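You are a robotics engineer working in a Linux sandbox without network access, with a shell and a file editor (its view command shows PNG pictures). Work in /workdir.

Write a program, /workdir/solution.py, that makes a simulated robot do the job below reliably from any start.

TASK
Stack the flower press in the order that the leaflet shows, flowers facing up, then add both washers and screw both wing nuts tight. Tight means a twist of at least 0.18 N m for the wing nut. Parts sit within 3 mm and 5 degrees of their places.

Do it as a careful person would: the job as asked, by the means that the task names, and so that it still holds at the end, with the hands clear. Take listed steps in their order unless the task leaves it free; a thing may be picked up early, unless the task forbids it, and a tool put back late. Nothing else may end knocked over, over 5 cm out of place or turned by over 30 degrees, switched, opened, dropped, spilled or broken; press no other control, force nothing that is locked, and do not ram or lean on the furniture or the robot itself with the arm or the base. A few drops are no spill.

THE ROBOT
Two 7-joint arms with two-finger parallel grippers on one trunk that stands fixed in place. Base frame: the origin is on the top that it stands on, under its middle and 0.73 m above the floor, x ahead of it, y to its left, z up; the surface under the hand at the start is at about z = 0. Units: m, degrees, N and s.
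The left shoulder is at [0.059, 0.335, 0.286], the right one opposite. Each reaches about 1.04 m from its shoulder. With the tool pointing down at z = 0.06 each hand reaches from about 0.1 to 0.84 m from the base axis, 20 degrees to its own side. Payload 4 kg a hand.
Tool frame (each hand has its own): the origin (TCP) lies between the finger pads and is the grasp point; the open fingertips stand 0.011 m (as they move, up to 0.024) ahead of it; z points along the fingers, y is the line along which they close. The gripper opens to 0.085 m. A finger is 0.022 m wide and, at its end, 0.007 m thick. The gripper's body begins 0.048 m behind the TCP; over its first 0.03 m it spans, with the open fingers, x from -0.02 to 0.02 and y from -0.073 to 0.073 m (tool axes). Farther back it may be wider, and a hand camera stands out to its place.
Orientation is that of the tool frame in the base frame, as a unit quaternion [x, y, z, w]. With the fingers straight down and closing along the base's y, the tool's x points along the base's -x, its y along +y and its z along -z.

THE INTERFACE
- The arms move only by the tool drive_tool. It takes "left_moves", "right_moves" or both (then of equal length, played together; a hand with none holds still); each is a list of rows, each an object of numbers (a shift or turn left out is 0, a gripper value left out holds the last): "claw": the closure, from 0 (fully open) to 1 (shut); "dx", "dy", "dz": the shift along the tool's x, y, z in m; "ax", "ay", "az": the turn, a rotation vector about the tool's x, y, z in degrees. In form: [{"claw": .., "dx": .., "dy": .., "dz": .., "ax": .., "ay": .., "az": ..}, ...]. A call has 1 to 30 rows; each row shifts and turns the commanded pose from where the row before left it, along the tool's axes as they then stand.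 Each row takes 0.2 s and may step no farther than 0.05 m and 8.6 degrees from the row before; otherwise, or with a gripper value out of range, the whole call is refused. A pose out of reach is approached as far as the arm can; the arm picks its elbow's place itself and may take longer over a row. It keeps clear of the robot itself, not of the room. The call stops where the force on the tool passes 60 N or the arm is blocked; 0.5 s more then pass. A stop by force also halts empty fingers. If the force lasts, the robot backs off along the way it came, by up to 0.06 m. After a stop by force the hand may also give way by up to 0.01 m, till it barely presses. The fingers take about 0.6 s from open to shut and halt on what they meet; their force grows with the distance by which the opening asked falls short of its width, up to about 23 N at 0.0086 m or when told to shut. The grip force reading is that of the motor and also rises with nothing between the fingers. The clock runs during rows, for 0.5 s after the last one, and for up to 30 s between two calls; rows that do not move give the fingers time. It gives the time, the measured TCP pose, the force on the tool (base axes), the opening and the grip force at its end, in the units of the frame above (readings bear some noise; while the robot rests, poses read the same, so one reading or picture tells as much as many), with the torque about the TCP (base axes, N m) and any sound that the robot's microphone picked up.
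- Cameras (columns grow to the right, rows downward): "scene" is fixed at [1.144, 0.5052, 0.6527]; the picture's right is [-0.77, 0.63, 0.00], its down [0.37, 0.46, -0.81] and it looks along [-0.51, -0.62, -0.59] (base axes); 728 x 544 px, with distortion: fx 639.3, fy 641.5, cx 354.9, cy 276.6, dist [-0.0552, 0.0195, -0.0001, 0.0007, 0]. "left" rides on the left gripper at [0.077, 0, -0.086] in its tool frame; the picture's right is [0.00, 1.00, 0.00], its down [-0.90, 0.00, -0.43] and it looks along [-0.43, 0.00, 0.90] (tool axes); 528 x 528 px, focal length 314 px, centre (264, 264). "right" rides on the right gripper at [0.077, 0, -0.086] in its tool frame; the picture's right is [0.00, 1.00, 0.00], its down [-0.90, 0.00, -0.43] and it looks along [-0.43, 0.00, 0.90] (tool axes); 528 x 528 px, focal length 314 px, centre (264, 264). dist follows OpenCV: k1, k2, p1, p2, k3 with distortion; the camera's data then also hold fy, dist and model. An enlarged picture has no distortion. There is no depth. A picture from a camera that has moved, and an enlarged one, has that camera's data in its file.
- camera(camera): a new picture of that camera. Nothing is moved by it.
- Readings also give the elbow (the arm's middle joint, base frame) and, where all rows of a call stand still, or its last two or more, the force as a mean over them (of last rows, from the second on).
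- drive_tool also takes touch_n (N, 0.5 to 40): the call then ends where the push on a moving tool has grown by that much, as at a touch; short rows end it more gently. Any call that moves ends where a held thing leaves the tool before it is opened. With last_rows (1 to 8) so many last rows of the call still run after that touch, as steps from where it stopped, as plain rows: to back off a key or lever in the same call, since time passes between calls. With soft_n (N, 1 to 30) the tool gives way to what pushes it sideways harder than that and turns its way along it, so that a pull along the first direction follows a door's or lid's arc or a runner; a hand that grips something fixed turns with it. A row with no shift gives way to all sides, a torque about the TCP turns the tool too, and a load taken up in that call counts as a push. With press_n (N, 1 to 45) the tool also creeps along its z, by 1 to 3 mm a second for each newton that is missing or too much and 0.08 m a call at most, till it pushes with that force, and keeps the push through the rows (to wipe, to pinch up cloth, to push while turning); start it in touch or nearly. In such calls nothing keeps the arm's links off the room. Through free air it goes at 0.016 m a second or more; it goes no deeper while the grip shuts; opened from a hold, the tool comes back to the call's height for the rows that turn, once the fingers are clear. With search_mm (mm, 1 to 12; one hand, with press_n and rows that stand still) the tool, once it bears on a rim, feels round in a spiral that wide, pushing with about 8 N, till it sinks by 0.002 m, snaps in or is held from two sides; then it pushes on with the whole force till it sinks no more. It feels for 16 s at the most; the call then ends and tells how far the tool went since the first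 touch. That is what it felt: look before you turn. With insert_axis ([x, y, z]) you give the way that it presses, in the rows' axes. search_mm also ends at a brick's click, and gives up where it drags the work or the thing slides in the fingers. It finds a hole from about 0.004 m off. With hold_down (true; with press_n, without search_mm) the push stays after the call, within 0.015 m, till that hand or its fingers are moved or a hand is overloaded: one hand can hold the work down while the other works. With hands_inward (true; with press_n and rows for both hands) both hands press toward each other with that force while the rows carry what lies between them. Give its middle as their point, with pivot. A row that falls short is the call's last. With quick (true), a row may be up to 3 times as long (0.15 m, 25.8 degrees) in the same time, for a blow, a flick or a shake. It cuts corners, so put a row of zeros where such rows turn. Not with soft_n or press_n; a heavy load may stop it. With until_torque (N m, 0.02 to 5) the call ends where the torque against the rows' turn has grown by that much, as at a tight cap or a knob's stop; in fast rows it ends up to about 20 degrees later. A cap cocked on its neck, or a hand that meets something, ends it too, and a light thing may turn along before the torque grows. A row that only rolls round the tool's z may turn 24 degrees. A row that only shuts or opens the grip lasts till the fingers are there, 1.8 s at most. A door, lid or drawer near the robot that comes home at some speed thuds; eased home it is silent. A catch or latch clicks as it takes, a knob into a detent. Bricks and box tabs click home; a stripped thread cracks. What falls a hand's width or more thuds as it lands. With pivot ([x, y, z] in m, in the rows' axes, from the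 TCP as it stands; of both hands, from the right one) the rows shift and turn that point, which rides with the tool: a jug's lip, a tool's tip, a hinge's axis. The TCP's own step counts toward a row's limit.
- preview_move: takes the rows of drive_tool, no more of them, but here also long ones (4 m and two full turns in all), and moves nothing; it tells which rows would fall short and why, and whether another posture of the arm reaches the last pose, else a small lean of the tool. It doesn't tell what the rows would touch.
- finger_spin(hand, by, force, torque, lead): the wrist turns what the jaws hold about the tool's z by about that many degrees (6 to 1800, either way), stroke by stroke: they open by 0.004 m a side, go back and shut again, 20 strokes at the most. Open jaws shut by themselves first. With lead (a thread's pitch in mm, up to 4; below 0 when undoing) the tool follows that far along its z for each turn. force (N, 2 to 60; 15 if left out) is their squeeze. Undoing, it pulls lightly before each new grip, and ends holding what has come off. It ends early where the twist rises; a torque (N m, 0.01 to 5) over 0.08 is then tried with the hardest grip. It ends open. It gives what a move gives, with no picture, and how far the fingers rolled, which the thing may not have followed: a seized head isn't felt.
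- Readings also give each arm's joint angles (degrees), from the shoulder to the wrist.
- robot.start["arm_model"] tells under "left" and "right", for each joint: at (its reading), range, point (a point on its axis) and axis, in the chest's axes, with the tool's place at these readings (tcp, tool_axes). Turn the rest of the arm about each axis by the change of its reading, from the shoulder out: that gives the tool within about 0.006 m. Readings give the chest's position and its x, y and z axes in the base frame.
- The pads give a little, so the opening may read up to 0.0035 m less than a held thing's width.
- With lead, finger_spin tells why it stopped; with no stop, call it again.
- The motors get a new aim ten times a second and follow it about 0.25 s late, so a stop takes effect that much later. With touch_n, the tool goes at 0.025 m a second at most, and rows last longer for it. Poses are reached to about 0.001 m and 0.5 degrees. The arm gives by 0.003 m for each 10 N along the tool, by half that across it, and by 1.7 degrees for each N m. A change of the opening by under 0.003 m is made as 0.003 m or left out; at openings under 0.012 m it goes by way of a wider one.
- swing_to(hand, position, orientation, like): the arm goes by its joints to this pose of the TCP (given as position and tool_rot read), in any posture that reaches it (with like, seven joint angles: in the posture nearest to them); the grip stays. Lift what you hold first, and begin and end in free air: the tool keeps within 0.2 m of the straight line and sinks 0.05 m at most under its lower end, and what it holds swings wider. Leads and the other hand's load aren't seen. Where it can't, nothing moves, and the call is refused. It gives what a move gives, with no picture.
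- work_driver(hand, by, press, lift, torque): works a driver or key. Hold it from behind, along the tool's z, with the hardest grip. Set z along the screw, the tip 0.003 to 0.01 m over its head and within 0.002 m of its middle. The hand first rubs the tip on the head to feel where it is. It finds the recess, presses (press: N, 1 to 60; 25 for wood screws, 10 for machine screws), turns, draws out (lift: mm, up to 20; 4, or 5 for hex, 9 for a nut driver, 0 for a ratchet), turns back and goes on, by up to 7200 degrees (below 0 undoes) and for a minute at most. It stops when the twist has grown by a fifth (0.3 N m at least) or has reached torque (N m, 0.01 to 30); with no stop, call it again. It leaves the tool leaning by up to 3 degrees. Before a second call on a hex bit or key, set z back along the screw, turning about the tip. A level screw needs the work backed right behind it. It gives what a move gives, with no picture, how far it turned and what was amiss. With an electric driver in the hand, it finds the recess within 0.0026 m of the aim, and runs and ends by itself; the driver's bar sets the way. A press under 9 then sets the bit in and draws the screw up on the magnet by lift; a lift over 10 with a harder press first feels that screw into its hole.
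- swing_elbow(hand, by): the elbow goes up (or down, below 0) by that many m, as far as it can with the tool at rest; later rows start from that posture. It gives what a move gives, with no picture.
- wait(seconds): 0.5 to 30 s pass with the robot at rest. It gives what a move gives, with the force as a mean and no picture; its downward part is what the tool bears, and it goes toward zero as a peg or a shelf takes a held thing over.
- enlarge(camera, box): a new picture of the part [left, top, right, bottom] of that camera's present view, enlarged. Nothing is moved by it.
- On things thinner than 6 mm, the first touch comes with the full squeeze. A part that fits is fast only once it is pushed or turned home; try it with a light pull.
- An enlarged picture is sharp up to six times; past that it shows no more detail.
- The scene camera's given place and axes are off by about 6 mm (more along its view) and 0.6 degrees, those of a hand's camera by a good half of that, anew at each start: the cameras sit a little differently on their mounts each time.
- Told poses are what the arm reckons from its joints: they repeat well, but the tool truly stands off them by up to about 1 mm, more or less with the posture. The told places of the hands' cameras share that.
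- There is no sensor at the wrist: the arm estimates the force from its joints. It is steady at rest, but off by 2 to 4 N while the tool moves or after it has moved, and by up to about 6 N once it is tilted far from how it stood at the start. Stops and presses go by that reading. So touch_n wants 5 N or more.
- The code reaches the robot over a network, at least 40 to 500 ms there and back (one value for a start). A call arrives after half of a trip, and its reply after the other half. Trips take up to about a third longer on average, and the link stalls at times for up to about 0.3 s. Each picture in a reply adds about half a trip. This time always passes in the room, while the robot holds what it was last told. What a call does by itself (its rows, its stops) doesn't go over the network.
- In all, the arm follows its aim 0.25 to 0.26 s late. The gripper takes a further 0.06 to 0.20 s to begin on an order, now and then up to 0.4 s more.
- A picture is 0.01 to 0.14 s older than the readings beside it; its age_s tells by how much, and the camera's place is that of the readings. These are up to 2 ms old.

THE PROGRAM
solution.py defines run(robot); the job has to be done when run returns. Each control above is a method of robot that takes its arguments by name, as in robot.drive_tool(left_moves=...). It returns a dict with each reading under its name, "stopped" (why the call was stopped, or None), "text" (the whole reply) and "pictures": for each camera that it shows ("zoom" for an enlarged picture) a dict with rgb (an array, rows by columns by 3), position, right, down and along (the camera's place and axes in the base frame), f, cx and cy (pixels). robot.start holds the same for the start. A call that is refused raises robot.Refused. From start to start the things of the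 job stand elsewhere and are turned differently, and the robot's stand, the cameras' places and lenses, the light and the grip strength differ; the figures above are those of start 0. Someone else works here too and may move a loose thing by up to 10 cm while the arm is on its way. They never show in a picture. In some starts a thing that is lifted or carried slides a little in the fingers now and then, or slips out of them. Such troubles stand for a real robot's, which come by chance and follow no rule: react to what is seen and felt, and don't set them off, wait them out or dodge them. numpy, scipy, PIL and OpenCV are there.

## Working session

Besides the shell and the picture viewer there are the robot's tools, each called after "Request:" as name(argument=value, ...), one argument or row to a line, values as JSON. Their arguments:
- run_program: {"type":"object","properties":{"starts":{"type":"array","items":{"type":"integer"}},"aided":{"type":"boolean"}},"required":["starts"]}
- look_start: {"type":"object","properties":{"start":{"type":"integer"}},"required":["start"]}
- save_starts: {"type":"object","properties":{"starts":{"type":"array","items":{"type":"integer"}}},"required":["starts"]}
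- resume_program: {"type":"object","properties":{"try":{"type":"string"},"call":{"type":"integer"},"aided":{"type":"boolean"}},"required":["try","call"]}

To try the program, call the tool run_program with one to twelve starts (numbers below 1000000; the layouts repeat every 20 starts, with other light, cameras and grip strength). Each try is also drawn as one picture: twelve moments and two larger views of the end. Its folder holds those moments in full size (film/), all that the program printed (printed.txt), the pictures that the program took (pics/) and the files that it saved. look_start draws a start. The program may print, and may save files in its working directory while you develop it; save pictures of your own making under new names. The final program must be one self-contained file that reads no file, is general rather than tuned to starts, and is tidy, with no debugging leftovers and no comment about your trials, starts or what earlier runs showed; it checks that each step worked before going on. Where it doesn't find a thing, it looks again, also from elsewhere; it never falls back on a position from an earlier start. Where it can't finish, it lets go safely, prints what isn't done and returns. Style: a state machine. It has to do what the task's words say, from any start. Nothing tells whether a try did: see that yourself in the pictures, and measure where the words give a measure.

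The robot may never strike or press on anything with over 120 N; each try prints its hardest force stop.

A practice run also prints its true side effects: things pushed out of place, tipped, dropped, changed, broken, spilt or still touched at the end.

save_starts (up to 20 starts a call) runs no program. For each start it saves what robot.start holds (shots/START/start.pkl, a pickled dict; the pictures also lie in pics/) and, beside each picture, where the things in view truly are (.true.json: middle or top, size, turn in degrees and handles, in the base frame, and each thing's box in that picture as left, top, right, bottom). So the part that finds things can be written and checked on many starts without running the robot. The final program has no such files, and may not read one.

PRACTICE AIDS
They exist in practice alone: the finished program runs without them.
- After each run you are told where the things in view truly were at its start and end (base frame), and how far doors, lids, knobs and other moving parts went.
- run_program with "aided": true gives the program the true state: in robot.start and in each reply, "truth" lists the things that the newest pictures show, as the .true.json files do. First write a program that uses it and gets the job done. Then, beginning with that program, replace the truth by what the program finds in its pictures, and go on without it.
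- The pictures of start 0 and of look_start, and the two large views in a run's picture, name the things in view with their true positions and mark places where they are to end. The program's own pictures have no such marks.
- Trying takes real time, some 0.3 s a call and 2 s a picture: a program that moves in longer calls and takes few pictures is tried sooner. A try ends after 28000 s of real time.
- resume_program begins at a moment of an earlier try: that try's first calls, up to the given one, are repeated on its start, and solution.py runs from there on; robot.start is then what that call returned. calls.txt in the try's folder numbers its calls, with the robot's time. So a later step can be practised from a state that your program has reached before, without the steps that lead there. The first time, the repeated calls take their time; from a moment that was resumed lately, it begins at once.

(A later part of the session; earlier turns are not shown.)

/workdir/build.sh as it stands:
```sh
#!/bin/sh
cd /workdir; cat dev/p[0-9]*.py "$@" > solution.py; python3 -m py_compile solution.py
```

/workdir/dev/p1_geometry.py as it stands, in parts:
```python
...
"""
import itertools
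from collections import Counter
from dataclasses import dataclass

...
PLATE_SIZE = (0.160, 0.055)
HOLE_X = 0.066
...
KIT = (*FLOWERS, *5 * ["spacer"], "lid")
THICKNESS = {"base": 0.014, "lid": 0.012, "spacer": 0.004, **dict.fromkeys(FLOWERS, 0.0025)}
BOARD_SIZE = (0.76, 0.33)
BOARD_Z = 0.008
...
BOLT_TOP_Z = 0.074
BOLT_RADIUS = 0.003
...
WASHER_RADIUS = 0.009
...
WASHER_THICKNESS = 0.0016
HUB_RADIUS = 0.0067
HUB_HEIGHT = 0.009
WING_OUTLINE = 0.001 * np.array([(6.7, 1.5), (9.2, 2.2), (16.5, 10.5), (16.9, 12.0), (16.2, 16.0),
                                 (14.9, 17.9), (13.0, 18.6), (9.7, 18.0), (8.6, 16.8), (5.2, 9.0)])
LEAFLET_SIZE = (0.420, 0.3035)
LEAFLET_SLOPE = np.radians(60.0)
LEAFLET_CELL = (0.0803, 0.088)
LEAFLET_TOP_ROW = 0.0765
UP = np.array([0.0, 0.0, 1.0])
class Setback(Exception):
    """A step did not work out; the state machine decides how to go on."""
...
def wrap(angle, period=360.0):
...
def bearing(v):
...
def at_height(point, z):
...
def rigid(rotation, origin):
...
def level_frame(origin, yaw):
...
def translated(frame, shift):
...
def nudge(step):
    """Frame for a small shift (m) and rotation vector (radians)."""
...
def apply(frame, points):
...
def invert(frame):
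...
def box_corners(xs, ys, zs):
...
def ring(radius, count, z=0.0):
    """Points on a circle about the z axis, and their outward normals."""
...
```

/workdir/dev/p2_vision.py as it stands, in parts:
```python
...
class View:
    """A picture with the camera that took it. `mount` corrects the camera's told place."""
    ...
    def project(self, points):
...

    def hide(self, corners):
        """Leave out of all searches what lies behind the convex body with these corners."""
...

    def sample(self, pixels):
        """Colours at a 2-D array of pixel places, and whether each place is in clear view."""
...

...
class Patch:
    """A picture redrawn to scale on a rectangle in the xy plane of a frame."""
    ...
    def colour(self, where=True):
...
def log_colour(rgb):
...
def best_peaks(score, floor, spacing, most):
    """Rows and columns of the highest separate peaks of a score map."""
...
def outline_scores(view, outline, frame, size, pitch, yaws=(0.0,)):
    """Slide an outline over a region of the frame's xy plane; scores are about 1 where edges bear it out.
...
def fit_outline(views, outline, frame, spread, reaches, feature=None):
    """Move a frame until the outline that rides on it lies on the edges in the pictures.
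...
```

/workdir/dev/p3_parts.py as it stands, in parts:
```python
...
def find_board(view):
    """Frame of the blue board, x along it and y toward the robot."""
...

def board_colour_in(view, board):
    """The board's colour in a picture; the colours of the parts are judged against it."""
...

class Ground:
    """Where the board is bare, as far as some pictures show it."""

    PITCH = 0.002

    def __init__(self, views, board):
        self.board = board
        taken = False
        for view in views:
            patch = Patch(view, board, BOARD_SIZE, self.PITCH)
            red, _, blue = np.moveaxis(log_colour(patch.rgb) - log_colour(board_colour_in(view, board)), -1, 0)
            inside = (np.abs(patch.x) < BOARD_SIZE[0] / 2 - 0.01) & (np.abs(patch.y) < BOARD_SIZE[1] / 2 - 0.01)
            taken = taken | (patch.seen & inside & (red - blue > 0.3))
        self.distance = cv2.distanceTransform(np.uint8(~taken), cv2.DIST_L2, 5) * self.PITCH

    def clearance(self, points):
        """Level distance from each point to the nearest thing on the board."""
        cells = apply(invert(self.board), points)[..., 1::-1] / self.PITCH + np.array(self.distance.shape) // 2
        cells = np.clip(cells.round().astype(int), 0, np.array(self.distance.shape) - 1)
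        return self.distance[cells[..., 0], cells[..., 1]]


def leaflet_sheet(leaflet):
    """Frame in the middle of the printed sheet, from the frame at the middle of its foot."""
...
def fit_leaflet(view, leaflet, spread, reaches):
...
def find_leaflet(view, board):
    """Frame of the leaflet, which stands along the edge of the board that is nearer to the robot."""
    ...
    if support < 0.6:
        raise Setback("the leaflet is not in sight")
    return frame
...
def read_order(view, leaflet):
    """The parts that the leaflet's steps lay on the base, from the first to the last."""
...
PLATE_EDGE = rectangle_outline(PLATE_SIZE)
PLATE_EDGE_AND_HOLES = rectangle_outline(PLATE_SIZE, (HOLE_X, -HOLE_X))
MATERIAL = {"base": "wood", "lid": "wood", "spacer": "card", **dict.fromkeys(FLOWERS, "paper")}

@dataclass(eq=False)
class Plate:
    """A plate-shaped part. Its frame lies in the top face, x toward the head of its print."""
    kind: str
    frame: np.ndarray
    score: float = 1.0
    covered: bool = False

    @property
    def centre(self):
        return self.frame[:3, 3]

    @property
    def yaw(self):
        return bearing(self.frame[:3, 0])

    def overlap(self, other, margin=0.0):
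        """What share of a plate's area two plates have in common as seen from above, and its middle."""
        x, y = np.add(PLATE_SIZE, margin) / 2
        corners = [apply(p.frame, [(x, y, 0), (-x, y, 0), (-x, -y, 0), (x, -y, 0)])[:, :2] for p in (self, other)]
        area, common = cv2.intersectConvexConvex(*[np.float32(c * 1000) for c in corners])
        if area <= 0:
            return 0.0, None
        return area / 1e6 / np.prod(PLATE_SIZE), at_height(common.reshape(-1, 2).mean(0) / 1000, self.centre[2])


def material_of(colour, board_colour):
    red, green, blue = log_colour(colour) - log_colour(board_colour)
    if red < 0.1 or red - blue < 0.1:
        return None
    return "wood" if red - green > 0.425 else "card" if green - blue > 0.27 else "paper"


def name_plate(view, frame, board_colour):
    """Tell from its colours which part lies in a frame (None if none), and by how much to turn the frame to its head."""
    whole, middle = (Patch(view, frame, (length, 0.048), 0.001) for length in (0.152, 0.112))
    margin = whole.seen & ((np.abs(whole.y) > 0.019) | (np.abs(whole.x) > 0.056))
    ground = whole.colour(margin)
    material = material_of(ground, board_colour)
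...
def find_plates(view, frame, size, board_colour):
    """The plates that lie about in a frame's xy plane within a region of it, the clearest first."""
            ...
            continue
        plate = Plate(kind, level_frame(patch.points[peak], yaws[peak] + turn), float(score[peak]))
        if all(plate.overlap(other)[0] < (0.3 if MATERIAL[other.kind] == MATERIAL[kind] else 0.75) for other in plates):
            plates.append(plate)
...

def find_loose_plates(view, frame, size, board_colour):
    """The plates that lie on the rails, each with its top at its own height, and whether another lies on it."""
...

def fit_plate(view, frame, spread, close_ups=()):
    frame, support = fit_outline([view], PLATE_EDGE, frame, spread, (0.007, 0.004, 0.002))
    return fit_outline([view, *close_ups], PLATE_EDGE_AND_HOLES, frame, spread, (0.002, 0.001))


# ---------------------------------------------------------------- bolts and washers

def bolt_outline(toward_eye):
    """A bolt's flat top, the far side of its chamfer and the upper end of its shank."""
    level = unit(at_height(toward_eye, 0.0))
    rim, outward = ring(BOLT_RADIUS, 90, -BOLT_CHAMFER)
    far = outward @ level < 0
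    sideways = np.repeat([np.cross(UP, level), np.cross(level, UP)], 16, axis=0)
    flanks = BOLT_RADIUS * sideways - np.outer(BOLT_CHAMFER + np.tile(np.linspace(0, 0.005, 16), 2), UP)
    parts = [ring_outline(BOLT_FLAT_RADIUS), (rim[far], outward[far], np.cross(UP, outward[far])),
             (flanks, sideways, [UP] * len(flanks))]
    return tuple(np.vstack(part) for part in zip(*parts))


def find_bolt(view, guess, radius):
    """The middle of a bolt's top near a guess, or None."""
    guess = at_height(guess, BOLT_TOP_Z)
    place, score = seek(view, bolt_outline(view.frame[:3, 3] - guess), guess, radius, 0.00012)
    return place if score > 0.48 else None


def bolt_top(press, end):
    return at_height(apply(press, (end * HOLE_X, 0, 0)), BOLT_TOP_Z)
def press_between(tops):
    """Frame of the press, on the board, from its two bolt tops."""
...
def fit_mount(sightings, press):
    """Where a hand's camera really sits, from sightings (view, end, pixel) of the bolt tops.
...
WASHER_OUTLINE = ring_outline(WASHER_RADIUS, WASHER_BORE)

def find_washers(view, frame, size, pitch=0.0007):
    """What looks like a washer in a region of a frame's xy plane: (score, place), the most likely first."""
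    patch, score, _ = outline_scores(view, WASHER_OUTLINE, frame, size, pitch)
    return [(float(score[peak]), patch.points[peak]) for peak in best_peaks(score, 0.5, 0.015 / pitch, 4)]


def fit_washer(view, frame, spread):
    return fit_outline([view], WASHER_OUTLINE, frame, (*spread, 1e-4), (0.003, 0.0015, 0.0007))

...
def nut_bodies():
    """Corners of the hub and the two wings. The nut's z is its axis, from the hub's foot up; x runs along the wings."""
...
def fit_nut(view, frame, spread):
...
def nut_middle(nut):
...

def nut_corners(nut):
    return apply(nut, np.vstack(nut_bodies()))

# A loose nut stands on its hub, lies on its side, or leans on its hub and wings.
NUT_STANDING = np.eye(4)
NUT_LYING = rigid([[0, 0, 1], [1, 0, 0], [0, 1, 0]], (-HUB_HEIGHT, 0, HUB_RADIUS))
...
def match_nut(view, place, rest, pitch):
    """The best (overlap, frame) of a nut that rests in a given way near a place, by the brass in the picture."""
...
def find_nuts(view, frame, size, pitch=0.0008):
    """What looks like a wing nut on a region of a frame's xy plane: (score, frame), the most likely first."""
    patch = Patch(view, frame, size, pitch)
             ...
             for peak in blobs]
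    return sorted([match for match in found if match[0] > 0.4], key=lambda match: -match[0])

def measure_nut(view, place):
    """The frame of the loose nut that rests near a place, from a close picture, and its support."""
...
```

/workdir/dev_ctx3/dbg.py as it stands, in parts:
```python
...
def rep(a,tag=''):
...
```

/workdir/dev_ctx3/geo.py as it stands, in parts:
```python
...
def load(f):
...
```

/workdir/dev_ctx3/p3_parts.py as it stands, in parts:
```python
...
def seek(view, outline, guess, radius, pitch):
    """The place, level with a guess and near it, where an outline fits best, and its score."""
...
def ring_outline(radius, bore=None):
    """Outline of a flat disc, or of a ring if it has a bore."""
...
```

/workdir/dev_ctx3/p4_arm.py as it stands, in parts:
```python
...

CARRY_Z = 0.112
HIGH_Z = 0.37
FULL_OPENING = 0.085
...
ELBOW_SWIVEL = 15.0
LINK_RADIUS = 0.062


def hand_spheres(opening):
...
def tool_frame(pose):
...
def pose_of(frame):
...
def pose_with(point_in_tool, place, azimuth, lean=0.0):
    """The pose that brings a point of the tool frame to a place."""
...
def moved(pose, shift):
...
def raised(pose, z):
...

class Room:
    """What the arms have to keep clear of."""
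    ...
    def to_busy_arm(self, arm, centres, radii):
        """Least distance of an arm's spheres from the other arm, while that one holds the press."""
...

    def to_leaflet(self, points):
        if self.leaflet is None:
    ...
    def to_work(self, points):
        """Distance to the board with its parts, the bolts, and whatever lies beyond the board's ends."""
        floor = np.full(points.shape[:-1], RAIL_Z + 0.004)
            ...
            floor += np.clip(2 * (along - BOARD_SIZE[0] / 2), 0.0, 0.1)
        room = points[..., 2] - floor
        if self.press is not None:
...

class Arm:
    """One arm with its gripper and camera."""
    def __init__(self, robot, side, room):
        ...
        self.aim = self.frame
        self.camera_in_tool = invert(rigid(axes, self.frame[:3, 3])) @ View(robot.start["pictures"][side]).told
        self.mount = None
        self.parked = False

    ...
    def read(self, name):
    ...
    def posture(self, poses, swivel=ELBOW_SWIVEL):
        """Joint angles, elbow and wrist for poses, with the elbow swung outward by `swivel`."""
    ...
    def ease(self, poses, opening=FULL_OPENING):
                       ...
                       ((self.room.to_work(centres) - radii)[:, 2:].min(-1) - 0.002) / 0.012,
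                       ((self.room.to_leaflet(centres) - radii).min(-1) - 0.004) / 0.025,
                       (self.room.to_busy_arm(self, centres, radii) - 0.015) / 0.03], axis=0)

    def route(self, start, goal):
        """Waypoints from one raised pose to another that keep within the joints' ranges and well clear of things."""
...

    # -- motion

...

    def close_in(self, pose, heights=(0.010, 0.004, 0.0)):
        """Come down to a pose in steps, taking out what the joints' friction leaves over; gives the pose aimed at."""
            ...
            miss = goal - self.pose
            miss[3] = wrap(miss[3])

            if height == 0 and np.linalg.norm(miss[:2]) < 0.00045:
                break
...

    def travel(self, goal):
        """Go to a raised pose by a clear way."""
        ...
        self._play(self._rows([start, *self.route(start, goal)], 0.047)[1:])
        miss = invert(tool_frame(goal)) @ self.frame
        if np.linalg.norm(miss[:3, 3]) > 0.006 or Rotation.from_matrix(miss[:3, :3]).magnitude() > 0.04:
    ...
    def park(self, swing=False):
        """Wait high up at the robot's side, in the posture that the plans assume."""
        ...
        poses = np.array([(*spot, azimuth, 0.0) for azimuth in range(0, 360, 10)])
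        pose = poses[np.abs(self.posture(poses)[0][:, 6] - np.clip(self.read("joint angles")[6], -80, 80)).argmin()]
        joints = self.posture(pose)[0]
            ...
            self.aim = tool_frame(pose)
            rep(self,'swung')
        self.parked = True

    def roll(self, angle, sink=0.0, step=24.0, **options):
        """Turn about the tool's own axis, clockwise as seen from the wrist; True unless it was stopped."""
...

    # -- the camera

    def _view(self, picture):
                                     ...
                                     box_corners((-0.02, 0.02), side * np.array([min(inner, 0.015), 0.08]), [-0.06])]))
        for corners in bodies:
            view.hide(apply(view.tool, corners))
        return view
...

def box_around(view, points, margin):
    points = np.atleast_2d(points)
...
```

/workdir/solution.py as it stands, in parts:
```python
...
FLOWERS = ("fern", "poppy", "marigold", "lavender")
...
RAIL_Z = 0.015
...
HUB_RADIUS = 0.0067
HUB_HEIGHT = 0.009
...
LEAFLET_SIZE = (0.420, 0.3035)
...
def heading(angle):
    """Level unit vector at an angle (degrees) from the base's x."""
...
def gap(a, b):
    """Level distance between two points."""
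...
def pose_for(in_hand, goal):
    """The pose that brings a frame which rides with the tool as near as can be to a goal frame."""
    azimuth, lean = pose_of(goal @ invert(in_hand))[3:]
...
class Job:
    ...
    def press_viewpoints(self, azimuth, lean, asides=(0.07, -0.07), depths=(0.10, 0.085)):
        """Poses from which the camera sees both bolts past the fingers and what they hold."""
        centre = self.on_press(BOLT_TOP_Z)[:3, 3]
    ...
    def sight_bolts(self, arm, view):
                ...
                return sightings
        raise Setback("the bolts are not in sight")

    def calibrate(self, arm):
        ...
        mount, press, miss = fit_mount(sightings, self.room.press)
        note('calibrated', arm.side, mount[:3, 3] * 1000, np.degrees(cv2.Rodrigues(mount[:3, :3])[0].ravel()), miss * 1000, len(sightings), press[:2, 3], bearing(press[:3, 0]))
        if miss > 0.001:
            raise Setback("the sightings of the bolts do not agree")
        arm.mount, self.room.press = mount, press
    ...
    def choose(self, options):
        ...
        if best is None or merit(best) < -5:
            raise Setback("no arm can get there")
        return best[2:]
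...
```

```bash
cd /workdir && mkdir -p dev_ctx4 && cp dev/*.py dev_ctx4/ && python - <<'E'
import re
def sub(path, old, new, count=1):
    s=open(path).read()
    assert old in s, (path, old[:60])
    open(path,'w').write(s.replace(old,new,count))
def between(path, a, b, new):
    s=open(path).read(); i=s.index(a); j=s.index(b,i) if b else len(s)
    open(path,'w').write(s[:i]+new+s[j:])

P1,P2,P3,P4=['dev/p1_geometry.py','dev/p2_vision.py','dev/p3_parts.py','dev/p4_arm.py']
sub(P1,'import itertools\nfrom collections import Counter\n','import copy\nimport itertools\nfrom collections import Counter\n')
sub(P1,'HUB_HEIGHT = 0.009\n','HUB_HEIGHT = 0.009\nWING_RADIUS = 0.017\nWING_TIP = 0.012\nNUT_HEIGHT = 0.0186\nTHREAD_PITCH = 0.001\n')

between(P2,'    def hide(self','    def sample(','''    def without(self, *bodies):
        """The same picture, but searches leave out what lies behind the convex bodies with these corners."""
        view = copy.copy(self)
        view.clear = self.clear.copy()
        for corners in bodies:
            outline = np.clip(self.project(corners), -2e4, 2e4).astype(np.int32)
            cv2.fillConvexPoly(view.clear, cv2.convexHull(outline), 0.0)
        return view

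''')

between(P3,'class Ground:','def leaflet_sheet','''class Ground:
    """Where the board is bare, as far as a picture shows it."""

    PITCH = 0.0015

    def __init__(self, view, board):
        self.board = board
        patch = Patch(view, board, BOARD_SIZE, self.PITCH)
        red, _, blue = np.moveaxis(log_colour(patch.rgb) - log_colour(board_colour_in(view, board)), -1, 0)
        taken = np.uint8(patch.seen & (board_margin(board, patch.points) > 0.01) & (red - blue > 0.3))
        taken = cv2.morphologyEx(taken, cv2.MORPH_OPEN, np.ones((2, 2), np.uint8))
        self.distance = cv2.distanceTransform(1 - taken, cv2.DIST_L2, 5) * self.PITCH

    def clearance(self, points):
        """Level distance from each point to the nearest thing on the board."""
        cells = apply(invert(self.board), points)[..., 1::-1] / self.PITCH + np.array(self.distance.shape) // 2
        cells = np.clip(cells.round().astype(int), 0, np.array(self.distance.shape) - 1)
        return self.distance[cells[..., 0], cells[..., 1]]


''')
sub(P3,'def board_colour_in(','''def board_margin(board, points):
    """How far inside the board's edge points lie, as seen from above."""
    return (np.divide(BOARD_SIZE, 2) - np.abs(apply(invert(board), points)[..., :2])).min(-1)


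def board_colour_in(''')

between(P3,'@dataclass(eq=False)\nclass Plate:','    def overlap(','''@dataclass(eq=False)
class Part:
    """A loose part as it was last seen.

    The frame of a plate or washer lies in its top face, a plate's with x toward the head of its
    print. `under` is the kind of plate that lies on it.
    """
    kind: str
    frame: np.ndarray
    score: float = 1.0
    under: str = None
    view: View = None

    @property
    def centre(self):
        return nut_middle(self.frame) if self.kind == "nut" else self.frame[:3, 3]

    @property
    def yaw(self):
        return bearing(self.frame[:3, 0])

    def corners(self, margin=0.0):
        """Points whose hull holds the part with a margin."""
        if self.kind == "nut":
            points = np.vstack(nut_bodies())
        elif self.kind == "washer":
            points = np.vstack([ring(WASHER_RADIUS, 16, z)[0] for z in (0.0, -WASHER_THICKNESS)])
        else:
            points = box_corners(*np.outer(PLATE_SIZE, (0.5, -0.5)), (0.0, -THICKNESS[self.kind]))
        return apply(self.frame, points + margin * np.sign(points - points.mean(0)))

''')
sub(P3,'plate = Plate(kind,','plate = Part(kind,')
between(P3,'def find_loose_plates','# ---------------------------------------------------------------- bolts','''def fit_plate(view, frame, spread, close_ups=()):
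    frame, _ = fit_outline([view], PLATE_EDGE, frame, spread, (0.007, 0.004, 0.002))
    return fit_outline([view, *close_ups], PLATE_EDGE_AND_HOLES, frame, spread, (0.002, 0.001))


def measure_plates(view, spot, size, levels, board):
    """The plates that lie around a spot at about these heights, each in the place that its edges give."""
    board_colour, fits, plates = board_colour_in(view, board), [], []
    for z in levels:
        for plate in find_plates(view, level_frame(at_height(spot, z), 0.0), (size, size), board_colour):
            frame, support = fit_plate(view, plate.frame, (0.01, 0.01, 0.015, 0.08, 0.1, 0.05))
            kind, turn = name_plate(view, frame, board_colour)
            if kind is not None and support > 0.62:
                fits.append(Part(kind, frame @ level_frame(0 * UP, turn), support + plate.score))
    for plate in sorted(fits, key=lambda fit: -fit.score):
        if not any(plate.is_same(other) for other in plates):
            plates.append(plate)
    for pair in itertools.combinations(plates, 2):
        common, middle = pair[0].overlap(pair[1], 0.002)
        if common > 0:
            there = material_of(Patch(view, level_frame(middle, 0.0), (0.012, 0.012), 0.001).colour(), board_colour)
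            lower, upper = sorted(pair, key=lambda p: (common > 0.1 and MATERIAL[p.kind] == there, p.centre[2]))
            lower.under = upper.kind
    return plates


''')
sub(P3,'''        if all(plate.overlap(other)[0] < (0.3 if MATERIAL[other.kind] == MATERIAL[kind] else 0.75) for other in plates):''','''        if not any(plate.is_same(other) for other in plates):''')
sub(P3,'''        return area / 1e6 / np.prod(PLATE_SIZE), at_height(common.reshape(-1, 2).mean(0) / 1000, self.centre[2])
''','''        return area / 1e6 / np.prod(PLATE_SIZE), at_height(common.reshape(-1, 2).mean(0) / 1000, self.centre[2])

    def is_same(self, other):
        """Whether two sightings of plates have too much in common to be of two plates."""
        return self.overlap(other)[0] > (0.45 if MATERIAL[self.kind] == MATERIAL[other.kind] else 0.8)
''')
between(P3,'def find_washers','def fit_washer','''def find_washers(view, frame, size, pitch=0.0007):
    """What looks like a washer in a region of a frame's xy plane."""
    patch, score, _ = outline_scores(view, WASHER_OUTLINE, frame, size, pitch)
    return [Part("washer", level_frame(patch.points[peak], 0.0), float(score[peak]))
            for peak in best_peaks(score, 0.5, 0.015 / pitch, 4)]


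''')
between(P3,'def nut_corners','# A loose nut stands','')
sub(P3,'''on a region of a frame's xy plane: (score, frame), the most likely first."""''','''on a region of a frame's xy plane."""''')
sub(P3,'''    return sorted([match for match in found if match[0] > 0.4], key=lambda match: -match[0])''','''    return [Part("nut", nut, overlap) for overlap, nut in found if overlap > 0.4]''')

# ---- arms
sub(P4,'CARRY_Z = 0.112','CARRY_Z = 0.116')
sub(P4,'LINK_RADIUS = 0.062\n','LINK_RADIUS = 0.062\nARM_STIFFNESS = 1650.0\n')
between(P4,'class Room:','    def to_leaflet','''@dataclass
class Load:
    """A part in a hand: the part as it lay, and its frame in the tool frame."""
    part: Part
    frame: np.ndarray


class Room:
    """What the arms have to keep clear of."""

    def __init__(self):
        self.board = self.leaflet = self.press = None
        self.stack_top = BOARD_Z + THICKNESS["base"]
        self.post_radius, self.post_top = BOLT_RADIUS, BOLT_TOP_Z

    def on_press(self, z, turn=0.0):
        """A level frame over the middle of the press."""
        return self.press @ level_frame(UP * (z - BOARD_Z), turn)

    def press_bodies(self):
        """Corners of the stack and of the two bolts with what sits on them."""
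        stack = box_corners(*np.outer(PLATE_SIZE, (0.5, -0.5)), (BOARD_Z, self.stack_top))
        post = np.vstack([ring(self.post_radius, 12, z)[0] for z in (self.stack_top, self.post_top)])
        return [apply(self.on_press(0.0), body) for body in (stack, post + (HOLE_X, 0, 0), post - (HOLE_X, 0, 0))]

    def floor_under(self, point):
        """Height of the stack, the board or the table, whichever is next below a point."""
        if self.press is not None and point[2] > self.stack_top and self.to_press(at_height(point, BOARD_Z)) == 0:
            return self.stack_top
        return BOARD_Z if board_margin(self.board, point) > 0 else 0.001

    def to_press(self, points):
        x, y, z = np.moveaxis(np.abs(apply(invert(self.on_press(0.0)), points)), -1, 0)
        stack = np.maximum([x - PLATE_SIZE[0] / 2, y - PLATE_SIZE[1] / 2, z - self.stack_top], 0.0)
        post = np.maximum([np.hypot(x - HOLE_X, y) - self.post_radius, z - self.post_top], 0.0)
        return np.minimum(np.linalg.norm(stack, axis=0), np.linalg.norm(post, axis=0))

''')
between(P4,'        room = points[..., 2] - floor','class Arm:','''        above = points[..., 2] - floor
        return above if self.press is None else np.minimum(above, self.to_press(points))


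''')
sub(P4,'"""Distance to the board with its parts, the bolts, and','"""Distance to the board with its parts, the press, and')
sub(P4,'''        self.camera_in_tool = invert(rigid(axes, self.frame[:3, 3])) @ View(robot.start["pictures"][side]).told
        self.mount = None
''','''        self.lens = View(robot.start["pictures"][side])
        self.camera_in_tool = invert(rigid(axes, self.frame[:3, 3])) @ self.lens.told
        self.mount = self.load = None
''')
sub(P4,''' - 0.004) / 0.025,
                       (self.room.to_busy_arm(self, centres, radii) - 0.015) / 0.03], axis=0)''',''' - 0.004) / 0.025], axis=0)''')
between(P4,'    # -- motion','    def close_in','''    # -- motion: rows_* give rows and carry the aim along, play runs them

    def rows_to(self, *waypoints, stride=0.047):
        start = pose_of(self.aim)
        start[3] = waypoints[0][3] + wrap(start[3] - waypoints[0][3])
        rows = []
        for pose in between([start, *waypoints], stride)[1:]:
            step = invert(self.aim) @ tool_frame(pose)
            shift, turn = step[:3, 3].round(4), Rotation.from_matrix(step[:3, :3]).as_rotvec(degrees=True).round(1)
            rows.append(dict(zip(("dx", "dy", "dz", "ax", "ay", "az"), [*shift.tolist(), *turn.tolist()])))
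            self.aim = self.aim @ nudge([*shift, *np.radians(turn)])
        return rows

    def rows_roll(self, angle, step=22.5):
        """A turn about the tool's own axis, clockwise as seen from the wrist."""
        count = max(int(np.ceil(abs(angle) / step - 1e-6)), 1)
        self.aim = self.aim @ level_frame(0 * UP, angle)
        return count * [{"az": float(angle / count)}]

    def rows_advance(self, distance):
        self.aim = self.aim @ level_frame(distance * UP, 0.0)
        return [{"dz": float(distance)}]

    @staticmethod
    def rows_open(*openings):
        return [{"claw": float(np.clip(1 - opening / FULL_OPENING, 0, 1))} for opening in openings]

    def play(self, rows, **options):
        """Run rows; True if they all ran."""
        for first in range(0, len(rows), 30):
            try:
                self.reading = self.robot.drive_tool(**{f"{self.side}_moves": rows[first:first + 30]}, **options)
            except self.robot.Refused as refusal:
                self.aim = self.frame
                raise Setback(f"a move was refused: {refusal}") from refusal
            stop = self.reading["stopped"] or ""
            if stop:
                rep(self, 'stop')
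                self.aim = self.frame
            if self.load and (self.opening < 0.0015 or "left the tool" in stop):
                kind, self.load = self.load.part.kind, None
                raise Setback(f"the {kind} slipped out of the fingers")
            if stop:
                return False
        return True

    def move(self, pose, stride=0.04, **options):
        """Go straight to a pose nearby; True unless a touch ended the move."""
        self.parked = False
        done = self.play(self.rows_to(pose, stride=stride), **options)
        if np.linalg.norm(self.frame[:3, 3] - self.aim[:3, 3]) > 0.012:
            self.aim = self.frame
            raise Setback(f"the {self.side} arm fell short")
        return done

    def rise(self, z=CARRY_Z):
        pose = pose_of(self.aim)
        if pose[2] < z - 0.004:
            self.move(raised(pose, z))

''')
sub(P4,'miss[3] = wrap(miss[3])\n\n','miss[3] = wrap(miss[3])\n')
between(P4,'    def travel(','        miss = invert(tool_frame(goal))','''    def travel(self, goal, opening=None):
        """Go to a raised pose by a clear way; the fingers may be set to an opening meanwhile."""
        self.rise()
        self.parked = False
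        start = pose_of(self.aim)
        rows = self.rows_to(start, *self.route(start, goal))[1:]
        if opening is not None:
            rows = [{**rows[0], **self.rows_open(opening)[0]}, *rows[1:], *(3 - len(rows)) * [{}]]
        self.play(rows)
''')
sub(P4,"            rep(self,'swung')\n","")
between(P4,'    def roll(','    # -- the camera','''    def bear_down(self, force):
        """Press along the tool with about this force; the aim stays that deep until it is taken back."""
        for _ in range(4):
            missing = force - self.read("ft_force")[2]
            if missing > 0.15 * force:
                self.play(self.rows_advance(min(missing / ARM_STIFFNESS, 0.012)))

    # -- the fingers

    def grasp(self, part, least, most):
        """Shut the fingers on a part, check its width, and lift it gently."""
        self.play(self.rows_open(0.0))
        rep(self, 'grasp')
        if not least < self.opening < most:
            raise Setback(f"the fingers missed the {part.kind}")
        self.load = Load(part, invert(self.frame) @ part.frame)
        pose = pose_of(self.aim)
        dip = part.centre[2] - part.corners()[:, 2].min()
        self.play(self.rows_to(moved(pose, 0.01 * UP), stride=0.005)
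                  + self.rows_to(raised(pose, max(pose[2] + 0.04, CARRY_Z + max(dip - 0.015, 0.0))), stride=0.04))

    def release(self, opening):
        self.load = None
        self.play(self.rows_open(opening))

''')
between(P4,'        for corners in bodies:\n            view.hide','def box_around','''        return view.without(*[apply(view.tool, corners) for corners in bodies])

    def look(self):
        return self._view(self.robot.camera(camera=self.side)["pictures"][self.side])

    def look_closely(self, points, margin):
        """An enlarged picture of the part of the view around these points."""
        self.lens.told = self.frame @ self.camera_in_tool
        box = box_around(self.lens, points, margin)
        return self._view(self.robot.enlarge(camera=self.side, box=box)["pictures"]["zoom"])


''')
E
python - <<'E'
import pickle
s=pickle.load(open('/workdir/shots/0/start.pkl','rb'))
print(s['arm_model']['right']['range'], s['arm_model']['left']['range'])
E
grep -n "left the tool" -r runs/*/printed.txt | head -5 | cut -c1-600
```

```text
[[-175.0, 175.0], [-126.0, 126.0], [-175.0, 175.0], [2.0, 145.0], [-175.0, 175.0], [-117.0, 117.0], [-175.0, 175.0]] [[-175.0, 175.0], [-126.0, 126.0], [-175.0, 175.0], [2.0, 145.0], [-175.0, 175.0], [-117.0, 117.0], [-175.0, 175.0]]
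runs/011_start1/printed.txt:28:w0.030 r t 529.4 p [0.4302 0.0952 0.034 ] [5.6 0.1] err [0. 0. 0.] F [-0.1, -1.5, -0.4] T [0.1, -0.08, -0.02] w 0.0304 0.2 sw 31 q [ 30.  57. -37.  79.  38.  56. -70.] stopped in row 1 (right hand): the held thing left the tool; the commanded pose is now the
runs/011_start1/printed.txt:31:w0.022 r t 531.7 p [0.4304 0.0948 0.0337] [5.3 0.2] err [0. 0. 0.] F [1.1, -2.4, 1.0] T [0.27, 0.32, 0.01] w 0.0221 0.0 sw 31 q [ 30.  57. -37.  79.  38.  56. -70.] stopped in row 1 (right hand): the held thing left the tool; the commanded pose is now the
runs/016_start1/printed.txt:3:18 r t 504.0 p [ 0.5752 -0.1266  0.0361] [30.   0.5] err [0. 0. 0.] F [-1.3, -2.3, 0.2] T [0.41, -0.2, -0.06] w 0.0129 0.1 sw 36 q [ -0.  58. -43.  82.  44.  57. -23.] stopped in row 5 (right hand): the held thing left the tool; the commanded pose is now the
runs/019_start1/printed.txt:60:step n 108 t 763.6 [501.9 104.4  88.4] az -64.0 lag 0.00 F [0.4, -1.7, -0.3] Tz 0.02 w 0.0 [('base', [0.528, 0.027, 0.041], 100.0), (' nut', [0.516, 0.092, 0.074], 51.0)] stopped in row 1 (right hand): the held thing left the tool; the comma 
```

```bash
cd /workdir && cat > dev/p5_job.py <<'E'
# ---------------------------------------------------------------- grips

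LEANS = (0, 10, -10, 20, -18, 28, 36, 44)
PLATE_OPENING = 0.070
WASHER_OPENING = 0.034
NUT_OPENING = 0.042
HUB_OPENING = 0.028
HUB_WIDTHS = (0.011, 0.0148)


@dataclass
class Plan:
    """One way for an arm to do a step: the poses that it has to take, and what comes after it."""
    arm: Arm
    poses: list
    opening: float
    cost: float = 0.0
    part: Part = None
    then: object = None


def pose_for(in_hand, goal):
    """The pose that brings a frame which rides with the tool as near as can be to a goal frame."""
    azimuth, lean = pose_of(goal @ invert(in_hand))[3:]
    return pose_with(in_hand[:3, 3], goal[:3, 3], azimuth, lean)


def lean_to_level(in_hand):
    """The lean at which the z axis of a frame that rides with the tool points up."""
    return float(np.degrees(np.arctan2(in_hand[0, 2], -in_hand[2, 2])))


def over(pose):
    return raised(pose, max(CARRY_Z, pose[2] + 0.06))


def pinch(place, lowest, width, azimuth, lean=0.0):
    """The pose that brings the fingertips, closed to a width, to a place but no lower than a height."""
    z = max(place[2], lowest + 0.009 * abs(np.sin(np.radians(lean))))
    return pose_with((0, 0, fingertip_reach(width)), at_height(place, z), azimuth, lean)


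def finger_prints(pose, opening, width):
    """Points that the fingertips sweep as they close from an opening to a width."""
    ys = np.linspace(width / 2 + 0.003, opening / 2 + 0.007, 4)
    return apply(tool_frame(pose), box_corners(np.linspace(-0.011, 0.011, 5), [*ys, *-ys], [fingertip_reach(width)]))


def plate_grip(plate, floor, azimuth, lean, offset=0.0, overhang=0.0045):
    """The pose in which the fingertips take a plate by its long edges and reach a little below it."""
    thickness = THICKNESS[plate.kind]
    spare = np.clip(plate.centre[2] - thickness - floor - 0.0045, -0.0005, 0.0025)
    place = apply(plate.frame, (offset, 0, -min(thickness + overhang, 0.0095)))
    return pinch(place, floor + spare, PLATE_SIZE[1], azimuth, lean)


def press_viewpoints(centre, azimuth, lean, asides=(0.07, -0.07), depths=(0.10, 0.085)):
    """Poses from which the camera sees both bolts past the fingers and what they hold."""
    poses = np.array([pose_with((0.045 + 0.0005 * min(lean, 0), aside, depth), at_height(centre, BOLT_TOP_Z), azimuth, lean)
                      for aside in asides for depth in depths])
    poses[:, 2] = np.maximum(poses[:, 2], CARRY_Z)
    return poses


def bolt_poses(top, point_in_tool, azimuth, lean):
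    """The pose from which a held point and a bolt's top are both seen, and the one that joins them."""
    viewpoint = pose_with(np.add(point_in_tool, (0.028, 0, 0)), top + 0.02 * UP, azimuth, lean)
    return [raised(viewpoint, max(viewpoint[2], CARRY_Z)), pose_with(point_in_tool, top, azimuth, lean)]


# ---------------------------------------------------------------- the job

STROKE_STEP = 22.5
HOLDING_FORCE = 28.0
TIGHT_OPENING = 0.0155
MOST_SETBACKS = 10
MOST_STATES = 120


class Job:
    """The state machine. Each state is a method that does one thing, checks it, and gives the next state."""

    def __init__(self, robot):
        self.robot, self.room = robot, Room()
        self.arms = [Arm(robot, side, self.room) for side in ("left", "right")]
        self.arm, self.to_calibrate = self.arms[1], list(self.arms)
        self.overview = None
        self.steps, self.done = [], 0
        self.loose, self.vacated, self.nutted = [], [], set()
        self.search_places = [0.0, 0.22, -0.22]
        self.mishap = None
        self.setbacks = self.states_run = 0
        self.random, self.whim = np.random.default_rng(0), np.zeros(4)

    def run(self, state):
        while state is not None:
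            note('state', state.__name__, self.robot_clock(), self.robot.n)
            try:
                state = state()
            except (Setback, self.robot.Refused) as setback:
                print(f"Setback: {setback}.")
                self.setbacks += 1
                self.whim = self.random.normal(0.0, 0.1 * min(self.setbacks, 3), 4)
                state = self.recover
            self.states_run += 1
            if state is not None and (self.setbacks > MOST_SETBACKS or self.states_run > MOST_STATES):
                state = self.finish

    # -- progress: a step is a kind of part and, for washers and nuts, the bolt (1 or -1) that it goes on

    @property
    def wanted(self):
        return self.steps[self.done][0]

    @property
    def end(self):
        return self.steps[self.done][1]

    @property
    def stacked(self):
        return ["base"] + [kind for kind, _ in self.steps[:self.done] if kind in KIT]

    @property
    def bolt(self):
        return bolt_top(self.room.press, self.end)

    @property
    def seat(self):
        """Height of a washer's top on the lid, where a nut comes to rest."""
        return self.room.stack_top + WASHER_THICKNESS

    def step_done(self):
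        self.room.stack_top += THICKNESS.get(self.wanted, 0.0)
        self.done += 1
        self.setbacks = self.states_run = 0
        self.mishap, self.whim = None, np.zeros(4)
        note('STEP DONE', self.done, dump(self))
        return self.next_step

    # -- choosing and moving

    def best(self, plans, least_ease=-0.3):
        """The plan that an arm takes best, and its merit. After a setback a whim favours other ways than before."""
        best, best_merit = None, -np.inf
        for plan in sorted(plans, key=lambda plan: plan.cost):
            azimuth, lean = plan.poses[0][3:]
            cost = plan.cost + self.whim @ (plan.arm.outward, *heading(azimuth)[:2], lean / 30)
            cost += 0.06 * (plan.arm is not self.arm) + abs(wrap(azimuth - plan.arm.pose[3])) / 4000
            if 0.7 - cost > best_merit:
                ease = plan.arm.ease(plan.poses, plan.opening).min()
                merit = min(ease, 0.7) - cost - 3.0 * (ease < 0)
                if ease > least_ease and merit > best_merit:
                    best, best_merit = plan, merit
        return best, best_merit

    def choose(self, plans):
        plan, merit = self.best(plans)
        if plan is None:
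            raise Setback("no arm can get there")
        note('plan', plan.arm.side, plan.poses[0], merit)
        return plan

    def go(self, plan):
        """Take a plan's first pose, with the other arm out of the way."""
        self.arm = plan.arm
        for other in self.arms:
            if other is not self.arm:
                other.park()
        self.arm.travel(plan.poses[0], None if self.arm.load else plan.opening)
        return plan

    def look_over(self, spot):
        """A picture of the ground around a spot."""
        across, middle = bearing(self.room.board[:3, 1]), self.room.board[:3, 3]
        plans = [Plan(arm, [pose_with((0, 0, 0.25), at_height(spot + pull * (middle - spot), BOARD_Z), across + turn, lean)],
                      FULL_OPENING, abs(wrap(turn, 180)) / 200 + lean / 100 + 2 * pull)
                 for arm, turn, lean, pull in itertools.product(self.arms, range(0, 360, 30), (0, 12, 25), (0, 0.25, 0.5))]
        return self.go(self.choose(plans)).arm.look()

    # -- keeping track of the parts

    def in_stock(self):
        return [part for part in self.loose if part.kind == self.wanted]

    def cover_of(self, plate):
        return next((other for other in self.loose
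                     if other is not plate and other.kind == plate.under and plate.overlap(other, 0.004)[0] > 0), None)

    def stack_overlap(self, plate):
        return plate.overlap(Part("base", self.room.press), 0.01)[0]

    def plates_in(self, view, spot, size):
        levels = (0.018, 0.027) + ((0.011, 0.04, 0.055, 0.07, 0.085) if self.setbacks else ())
        return [plate for plate in measure_plates(view, spot, size, levels, self.room.board)
                if plate.kind != "base" and not (plate.kind == self.stacked[-1] and self.stack_overlap(plate) > 0.7)]

    def small_parts_in(self, view, spot, size):
        """Loose washers or nuts, whichever are wanted, on the board and on the lid."""
        finder, z = (find_nuts, BOARD_Z) if self.wanted == "nut" else (find_washers, RAIL_Z)
        stack, *posts = self.room.press_bodies()
        found = finder(view.without(stack, *posts), level_frame(at_height(spot, z), 0.0), (size, size))
        if not self.setbacks:
            return [part for part in found if board_margin(self.room.board, part.centre) > 0]
        on_lid = finder(view, self.room.on_press(self.room.stack_top), PLATE_SIZE)
        return found + [part for part in on_lid if min(gap(part.centre, bolt_top(self.room.press, end)) for end in (1, -1)) > 0.011]

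    def take_stock(self, view, spot, size):
        """Note the loose parts of the sort now wanted that a picture shows around a spot."""
        found = (self.plates_in if self.wanted in KIT else self.small_parts_in)(view, spot, size)
        for part in found:
            part.view = view
        self.loose = found + [old for old in self.loose
                              if not any(new.kind == old.kind and gap(new.centre, old.centre) < 0.02 for new in found)]
        note('stock', stock_text(found))
        return found

    def approach(self, plan, tolerance):
        """Go over a part and look at it again; gives it as it lies now, or None if it is no longer there."""
        old = self.go(plan).part
        self.loose.remove(old)
        for part in self.take_stock(self.arm.look(), old.centre, 0.26):
            if part.kind == old.kind and gap(part.centre, old.centre) < tolerance:
                return part
        self.mishap = old.centre
        return None

    def ground_around(self, part):
        """How much room there is at points beside a part, as a function."""
        if part.view is None:
            return self.room.to_press
        ground = Ground(part.view.without(part.corners(0.002), *self.room.press_bodies()), self.room.board)
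        return lambda points: np.minimum(ground.clearance(points), self.room.to_press(points) - 0.003)

    def pick_up(self, part, least, most):
        self.arm.grasp(part, least, most)
        self.loose.remove(part)
        self.arm.lift()

    def sight_bolts(self, view):
        """Update the press's place from both bolts; gives the sightings (view, end, pixel)."""
        sightings, tops = [], []
        for end in (1, -1):
            guess = bolt_top(self.room.press, end)
            zoom = self.arm.look_closely(guess, 0.016)
            tops.append(find_bolt(zoom, guess, 0.010) if view.sees(guess)[0] else None)
            if tops[-1] is None:
                raise Setback("the bolts are not in sight")
            sightings.append((zoom, end, zoom.project(tops[-1])))
        if abs(gap(*tops) - 2 * HOLE_X) > (0.008 if self.arm.mount is None else 0.0025):
            raise Setback("what was seen are not the two bolts")
        note('bolts', (press_between(tops) - self.room.press)[:2, 3] * 1000, gap(*tops) * 1000, bearing(tops[0] - tops[1]))
        self.room.press = press_between(tops)
        return sightings

    def sight_bolt(self, zoom):
        """Update the place of the bolt now worked on; False if the picture does not show its top."""
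        top = find_bolt(zoom, self.bolt, 0.009)
        if top is not None:
            note('bolt', (top - self.bolt)[:2] * 1000)
            self.room.press = translated(self.room.press, top - self.bolt)
        return top is not None

    # -- states: getting ready

    def next_step(self):
        if not self.steps:
            return self.find_workplace
        if self.to_calibrate:
            return self.locate_press
        if self.done == len(self.steps):
            return self.finish
        if self.wanted == "nut" and self.end in self.nutted:
            return self.revisit_press
        if not self.in_stock():
            return self.search
        return {"washer": self.take_washer, "nut": self.take_nut}.get(self.wanted, self.take_plate)

    def find_workplace(self):
        """Find the board and the leaflet from the fixed camera or, failing that, from a raised hand."""
        for arm in self.arms:
            arm.park(swing=True)
        if self.setbacks % 3 == 2:
            self.arm.travel(np.array([0.5, 0.1 * self.arm.outward, 0.4, 0.0, 15.0]))
            self.overview = self.arm.look()
        else:
            self.overview = View(self.robot.camera(camera="scene")["pictures"]["scene"])
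        self.room.board = find_board(self.overview)
        self.room.leaflet = find_leaflet(self.overview, self.room.board)
        if self.setbacks % 3 == 1:
            corners = apply(leaflet_sheet(self.room.leaflet), rectangle_outline(LEAFLET_SIZE)[0])
            zoom = self.robot.enlarge(camera="scene", box=box_around(self.overview, corners, 0.02))["pictures"]["zoom"]
            self.plan_steps(read_order(View(zoom), self.room.leaflet))
            return self.next_step
        return self.read_leaflet

    def read_leaflet(self):
        """Read the leaflet from close by, and correct by its place what was found from afar."""
        leaflet = self.room.leaflet
        plans = [Plan(arm, [np.array([*apply(leaflet, (0, 0.065, z)), bearing(-leaflet[:3, 1]), lean])], FULL_OPENING, abs(lean) / 50)
                 for arm, z, lean in itertools.product(self.arms, (0.37, 0.4), (0, -8, 8))]
        view = self.go(self.choose(plans)).arm.look()
        leaflet, support = fit_leaflet(view, leaflet, (0.03, 0.03, 0.004, 0.005, 0.005, 0.03), (0.04, 0.025, 0.012, 0.004))
        note('leaflet', (leaflet - self.room.leaflet)[:3, 3] * 1000, leaflet[:3, 3], bearing(leaflet[:3, 0]), support)
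        if support < 0.7:
            raise Setback("the leaflet is not in sight")
        order = read_order(view, leaflet)
        seen, _ = fit_leaflet(self.overview, self.room.leaflet, (0.03, 0.03, 0.03, 0.012, 0.012, 0.012), (0.005, 0.003))
        self.overview.mount = invert(self.overview.told) @ leaflet @ invert(seen) @ self.overview.frame
        self.room.board, self.room.leaflet = find_board(self.overview), leaflet
        note('board', self.room.board[:3, 3], bearing(self.room.board[:3, 0]), order)
        self.plan_steps(order)
        return self.next_step

    def plan_steps(self, order):
        """The first nut comes up again at the end, since tightening the second may have eased it."""
        self.steps = [(kind, 0) for kind in order] + [("washer", 1), ("washer", -1), ("nut", 1), ("nut", -1), ("nut", 1)]

    def locate_press(self):
        """Find the press by the plate that is on top of it."""
        known = self.room.board if self.room.press is None else self.room.press
        view = self.look_over(known[:3, 3])
        tops = [plate for plate in measure_plates(view, known[:3, 3], 0.45, [self.room.stack_top], self.room.board)
                if plate.kind == self.stacked[-1]
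                and abs(plate.centre[2] - self.room.stack_top) < (0.009 if self.arm.mount is None else 0.004)]
        if tops:
            top, yaw = min(tops, key=lambda plate: gap(plate.centre, known[:3, 3])), bearing(known[:3, 0])
            self.room.press = level_frame(at_height(top.centre, BOARD_Z), yaw + wrap(top.yaw - yaw, 180))
            note('press', top.centre, top.yaw)
        if self.room.press is not None:
            self.take_stock(view, known[:3, 3], 0.5)
            if self.wanted in KIT and any(self.stack_overlap(plate) > 0 for plate in self.in_stock()) and not self.to_calibrate:
                return self.take_plate
        if not tops:
            raise Setback("the press is not in sight")
        return self.calibrate if self.to_calibrate else self.revisit_press

    def calibrate(self):
        """Find where a hand's camera sits by looking at the bolts from several sides."""
        arm = self.arm if self.arm in self.to_calibrate else self.to_calibrate[0]
        centre, along = self.room.press[:3, 3], bearing(self.room.press[:3, 0])
        plans = []
        for turn, depth in zip((0, 90, 180, 270), 2 * (0.11, 0.07)):
            plans.append(self.best([Plan(arm, press_viewpoints(centre, along + turn + slack, lean, [0.0], [depth]), FULL_OPENING,
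                                         abs(lean) / 100 + abs(slack) / 400)
                                    for slack in (0, 25, -25) for lean in LEANS], 0.0)[0])
        plans = sorted(filter(None, plans), key=lambda plan: arm.posture(plan.poses[0])[0][6])
        if len(plans) >= 2 and self.setbacks < MOST_SETBACKS - 3:
            sightings = []
            for plan in plans[::1 if arm.read("joint angles")[6] < 0 else -1]:
                sightings += self.sight_bolts(self.go(plan).arm.look())
            mount, press, miss = fit_mount(sightings, self.room.press)
            note('calibrated', arm.side, mount[:3, 3] * 1000, np.degrees(cv2.Rodrigues(mount[:3, :3])[0].ravel()), miss * 1000, len(sightings), press[:2, 3], bearing(press[:3, 0]))
            if miss > 0.001:
                raise Setback("the sightings of the bolts do not agree")
            arm.mount, self.room.press = mount, press
        self.to_calibrate.remove(arm)
        return self.calibrate if self.to_calibrate else self.next_step

    def search(self):
        """Look over the board, part by part, until the wanted part is found."""
        aside = (0.0, 0.0, -0.13, 0.1)[self.setbacks % 4]
        for look in range(0 if self.mishap is not None else 1, 4):
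            if look:
                self.search_places.append(self.search_places.pop(0))
            spot = apply(self.room.board, (self.search_places[0] * (1 + 3 * abs(aside)), aside, 0)) if look else self.mishap
            self.take_stock(self.look_over(spot), spot, 0.5)
            self.mishap = None
            if self.in_stock():
                return self.next_step
        lid = next((part for part in self.loose if part.kind == "lid"), None)
        if lid is None or self.setbacks % 3:
            raise Setback(f"no {self.wanted} is in sight")
        self.loose.append(Part(self.wanted, translated(lid.frame, -THICKNESS["lid"] * UP), under="lid"))
        return self.take_plate

    # -- states: the plates

    def stack_goals(self, kind):
        """Where a plate goes on the press, as (frame, cost); the prints are all to point one way."""
        top = self.room.stack_top + THICKNESS[kind]
        either_way = kind == "spacer" or not set(self.stacked) & set(FLOWERS)
        return [(self.room.on_press(top), 0.0), (self.room.on_press(top, 180.0), 0.0 if either_way else 2.0)]

    def rail_goals(self, kind):
        """Free places on the rails, as (frame, cost); best are those from which the press is easily reached."""
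        goals = []
        for place in self.vacated:
            plate = Part(kind, translated(place, THICKNESS[kind] * UP))
            if not any(other.kind in KIT and plate.overlap(other, 0.02)[0] > 0 for other in self.loose):
                for turn in (0.0, 180.0):
                    turned = Part(kind, plate.frame @ level_frame(0 * UP, turn))
                    goals.append((turned.frame, min(0.7 - self.best(self.stacking_plans(turned))[1], 6.0)))
        return goals

    def carrying_plans(self, plate, goals, then):
        floor = self.room.floor_under(plate.centre)
        for arm, side, lean in itertools.product(self.arms, (0, 180), LEANS):
            grip = plate_grip(plate, floor, plate.yaw + side, lean)
            for goal, cost in goals:
                laid = pose_for(invert(tool_frame(grip)) @ plate.frame, goal)
                yield Plan(arm, [over(grip), grip, moved(laid, 0.005 * UP), raised(laid, CARRY_Z)], PLATE_OPENING,
                           cost + abs(lean) / 60 + 0.1 * (lean < 0), plate, then)

    def stacking_plans(self, plate):
        """A plate that lies on or against the press goes before others of its kind."""
        for plan in self.carrying_plans(plate, self.stack_goals(plate.kind), self.thread_plate):
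            if plan.arm.mount is not None:
                viewpoints = press_viewpoints(self.room.press[:3, 3], *plan.poses[2][3:])
                plan.poses.append(viewpoints[plan.arm.ease(viewpoints, PLATE_OPENING).argmax()])
                plan.cost -= 5.0 * (self.stack_overlap(plate) > 0)
                yield plan

    def take_plate(self):
        """Take the next plate, or first one that lies on it; one that is far from the press is laid nearer."""
        plans = [plan for plate in self.in_stock() if not self.cover_of(plate) for plan in self.stacking_plans(plate)]
        if self.best(plans)[1] < -1.0:
            for plate in self.in_stock():
                plate = self.cover_of(plate) or plate
                plans += self.carrying_plans(plate, [(goal, cost + 1.0) for goal, cost in self.rail_goals(plate.kind)], self.put_down)
        plan = self.choose(plans)
        plate = self.approach(plan, 0.015)
        if plate is None or self.cover_of(plate) or abs(wrap(plate.yaw - plan.part.yaw, 180)) > 15:
            return self.next_step
        arm, floor, room_at = self.arm, self.room.floor_under(plate.centre), self.ground_around(plate)
        azimuth, lean = plan.poses[1][3] + wrap(plate.yaw - plan.poses[1][3], 180), plan.poses[1][4]
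        grips = [plate_grip(plate, floor, azimuth, lean, offset) for offset in (0.0, 0.012, -0.012, 0.024, -0.024)]
        clear = [grip for grip in grips if room_at(finger_prints(grip, PLATE_OPENING, PLATE_SIZE[1])).min() > 0.001]
        grip = clear[0] if clear else plate_grip(plate, floor, azimuth, lean, overhang=0.0)
        note('grip', grip, len(clear), gap(grip, grips[0]))
        arm.move(moved(grip, 0.022 * UP))
        if not arm.move(grip, touch_n=6):
            arm.move(moved(arm.pose, 0.0035 * UP))
        if abs(plate.centre[2] - THICKNESS[plate.kind] - RAIL_Z) < 0.002 and tilt_of(plate.frame) < 2.5:
            self.vacated.append(level_frame(at_height(plate.centre, RAIL_Z), plate.yaw))
        self.pick_up(plate, PLATE_SIZE[1] - 0.004, PLATE_SIZE[1] + 0.002)
        return plan.then

    def thread_plate(self):
        """Measure the bolts and the plate in the hand from one place, then lower the plate over the bolts."""
        arm, load, room = self.arm, self.arm.load, self.room
        thickness, spread = THICKNESS[self.wanted], (0.006, 0.002, 0.004, 0.03, 0.1, 0.03)
        plans = []
        for goal, cost in self.stack_goals(self.wanted):
            laid = pose_for(load.frame, goal)
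            plans += [Plan(arm, [viewpoint, moved(laid, 0.005 * UP), raised(laid, CARRY_Z)], PLATE_OPENING, cost)
                      for viewpoint in press_viewpoints(room.press[:3, 3], *laid[3:])]
        view = self.go(self.choose(plans)).arm.look()
        self.sight_bolts(view)
        frame = find_held_plate(view, view.tool @ load.frame, spread)
        holes = [hole for hole in apply(frame, [(HOLE_X, 0, 0), (-HOLE_X, 0, 0)]) if view.sees(hole)[0]]
        frame, support = fit_plate(view, frame, spread, [arm.look_closely(hole, 0.012) for hole in holes])
        note('in hand', slip_text(view.tool @ load.frame, frame), support)
        if support < 0.7:
            raise Setback(f"the {self.wanted} cannot be made out in the hand")
        load.frame = invert(view.tool) @ frame
        turn = 0.0 if frame[:3, 0] @ room.press[:3, 0] > 0 else 180.0
        above = pose_for(load.frame, room.on_press(BOLT_TOP_Z + thickness + 0.002, turn))
        aim = arm.close_in(above)
        free = arm.move(moved(aim, -0.007 * UP), touch_n=6)
        view = arm.look()
        frame, support = fit_plate(view, view.tool @ load.frame, spread)
        note('entered', slip_text(view.tool @ load.frame, frame), support)
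        load.frame = invert(view.tool) @ frame
        if not free or apply(frame, [(HOLE_X, 0, -thickness), (-HOLE_X, 0, -thickness)])[:, 2].max() > BOLT_TOP_Z - 0.0018:
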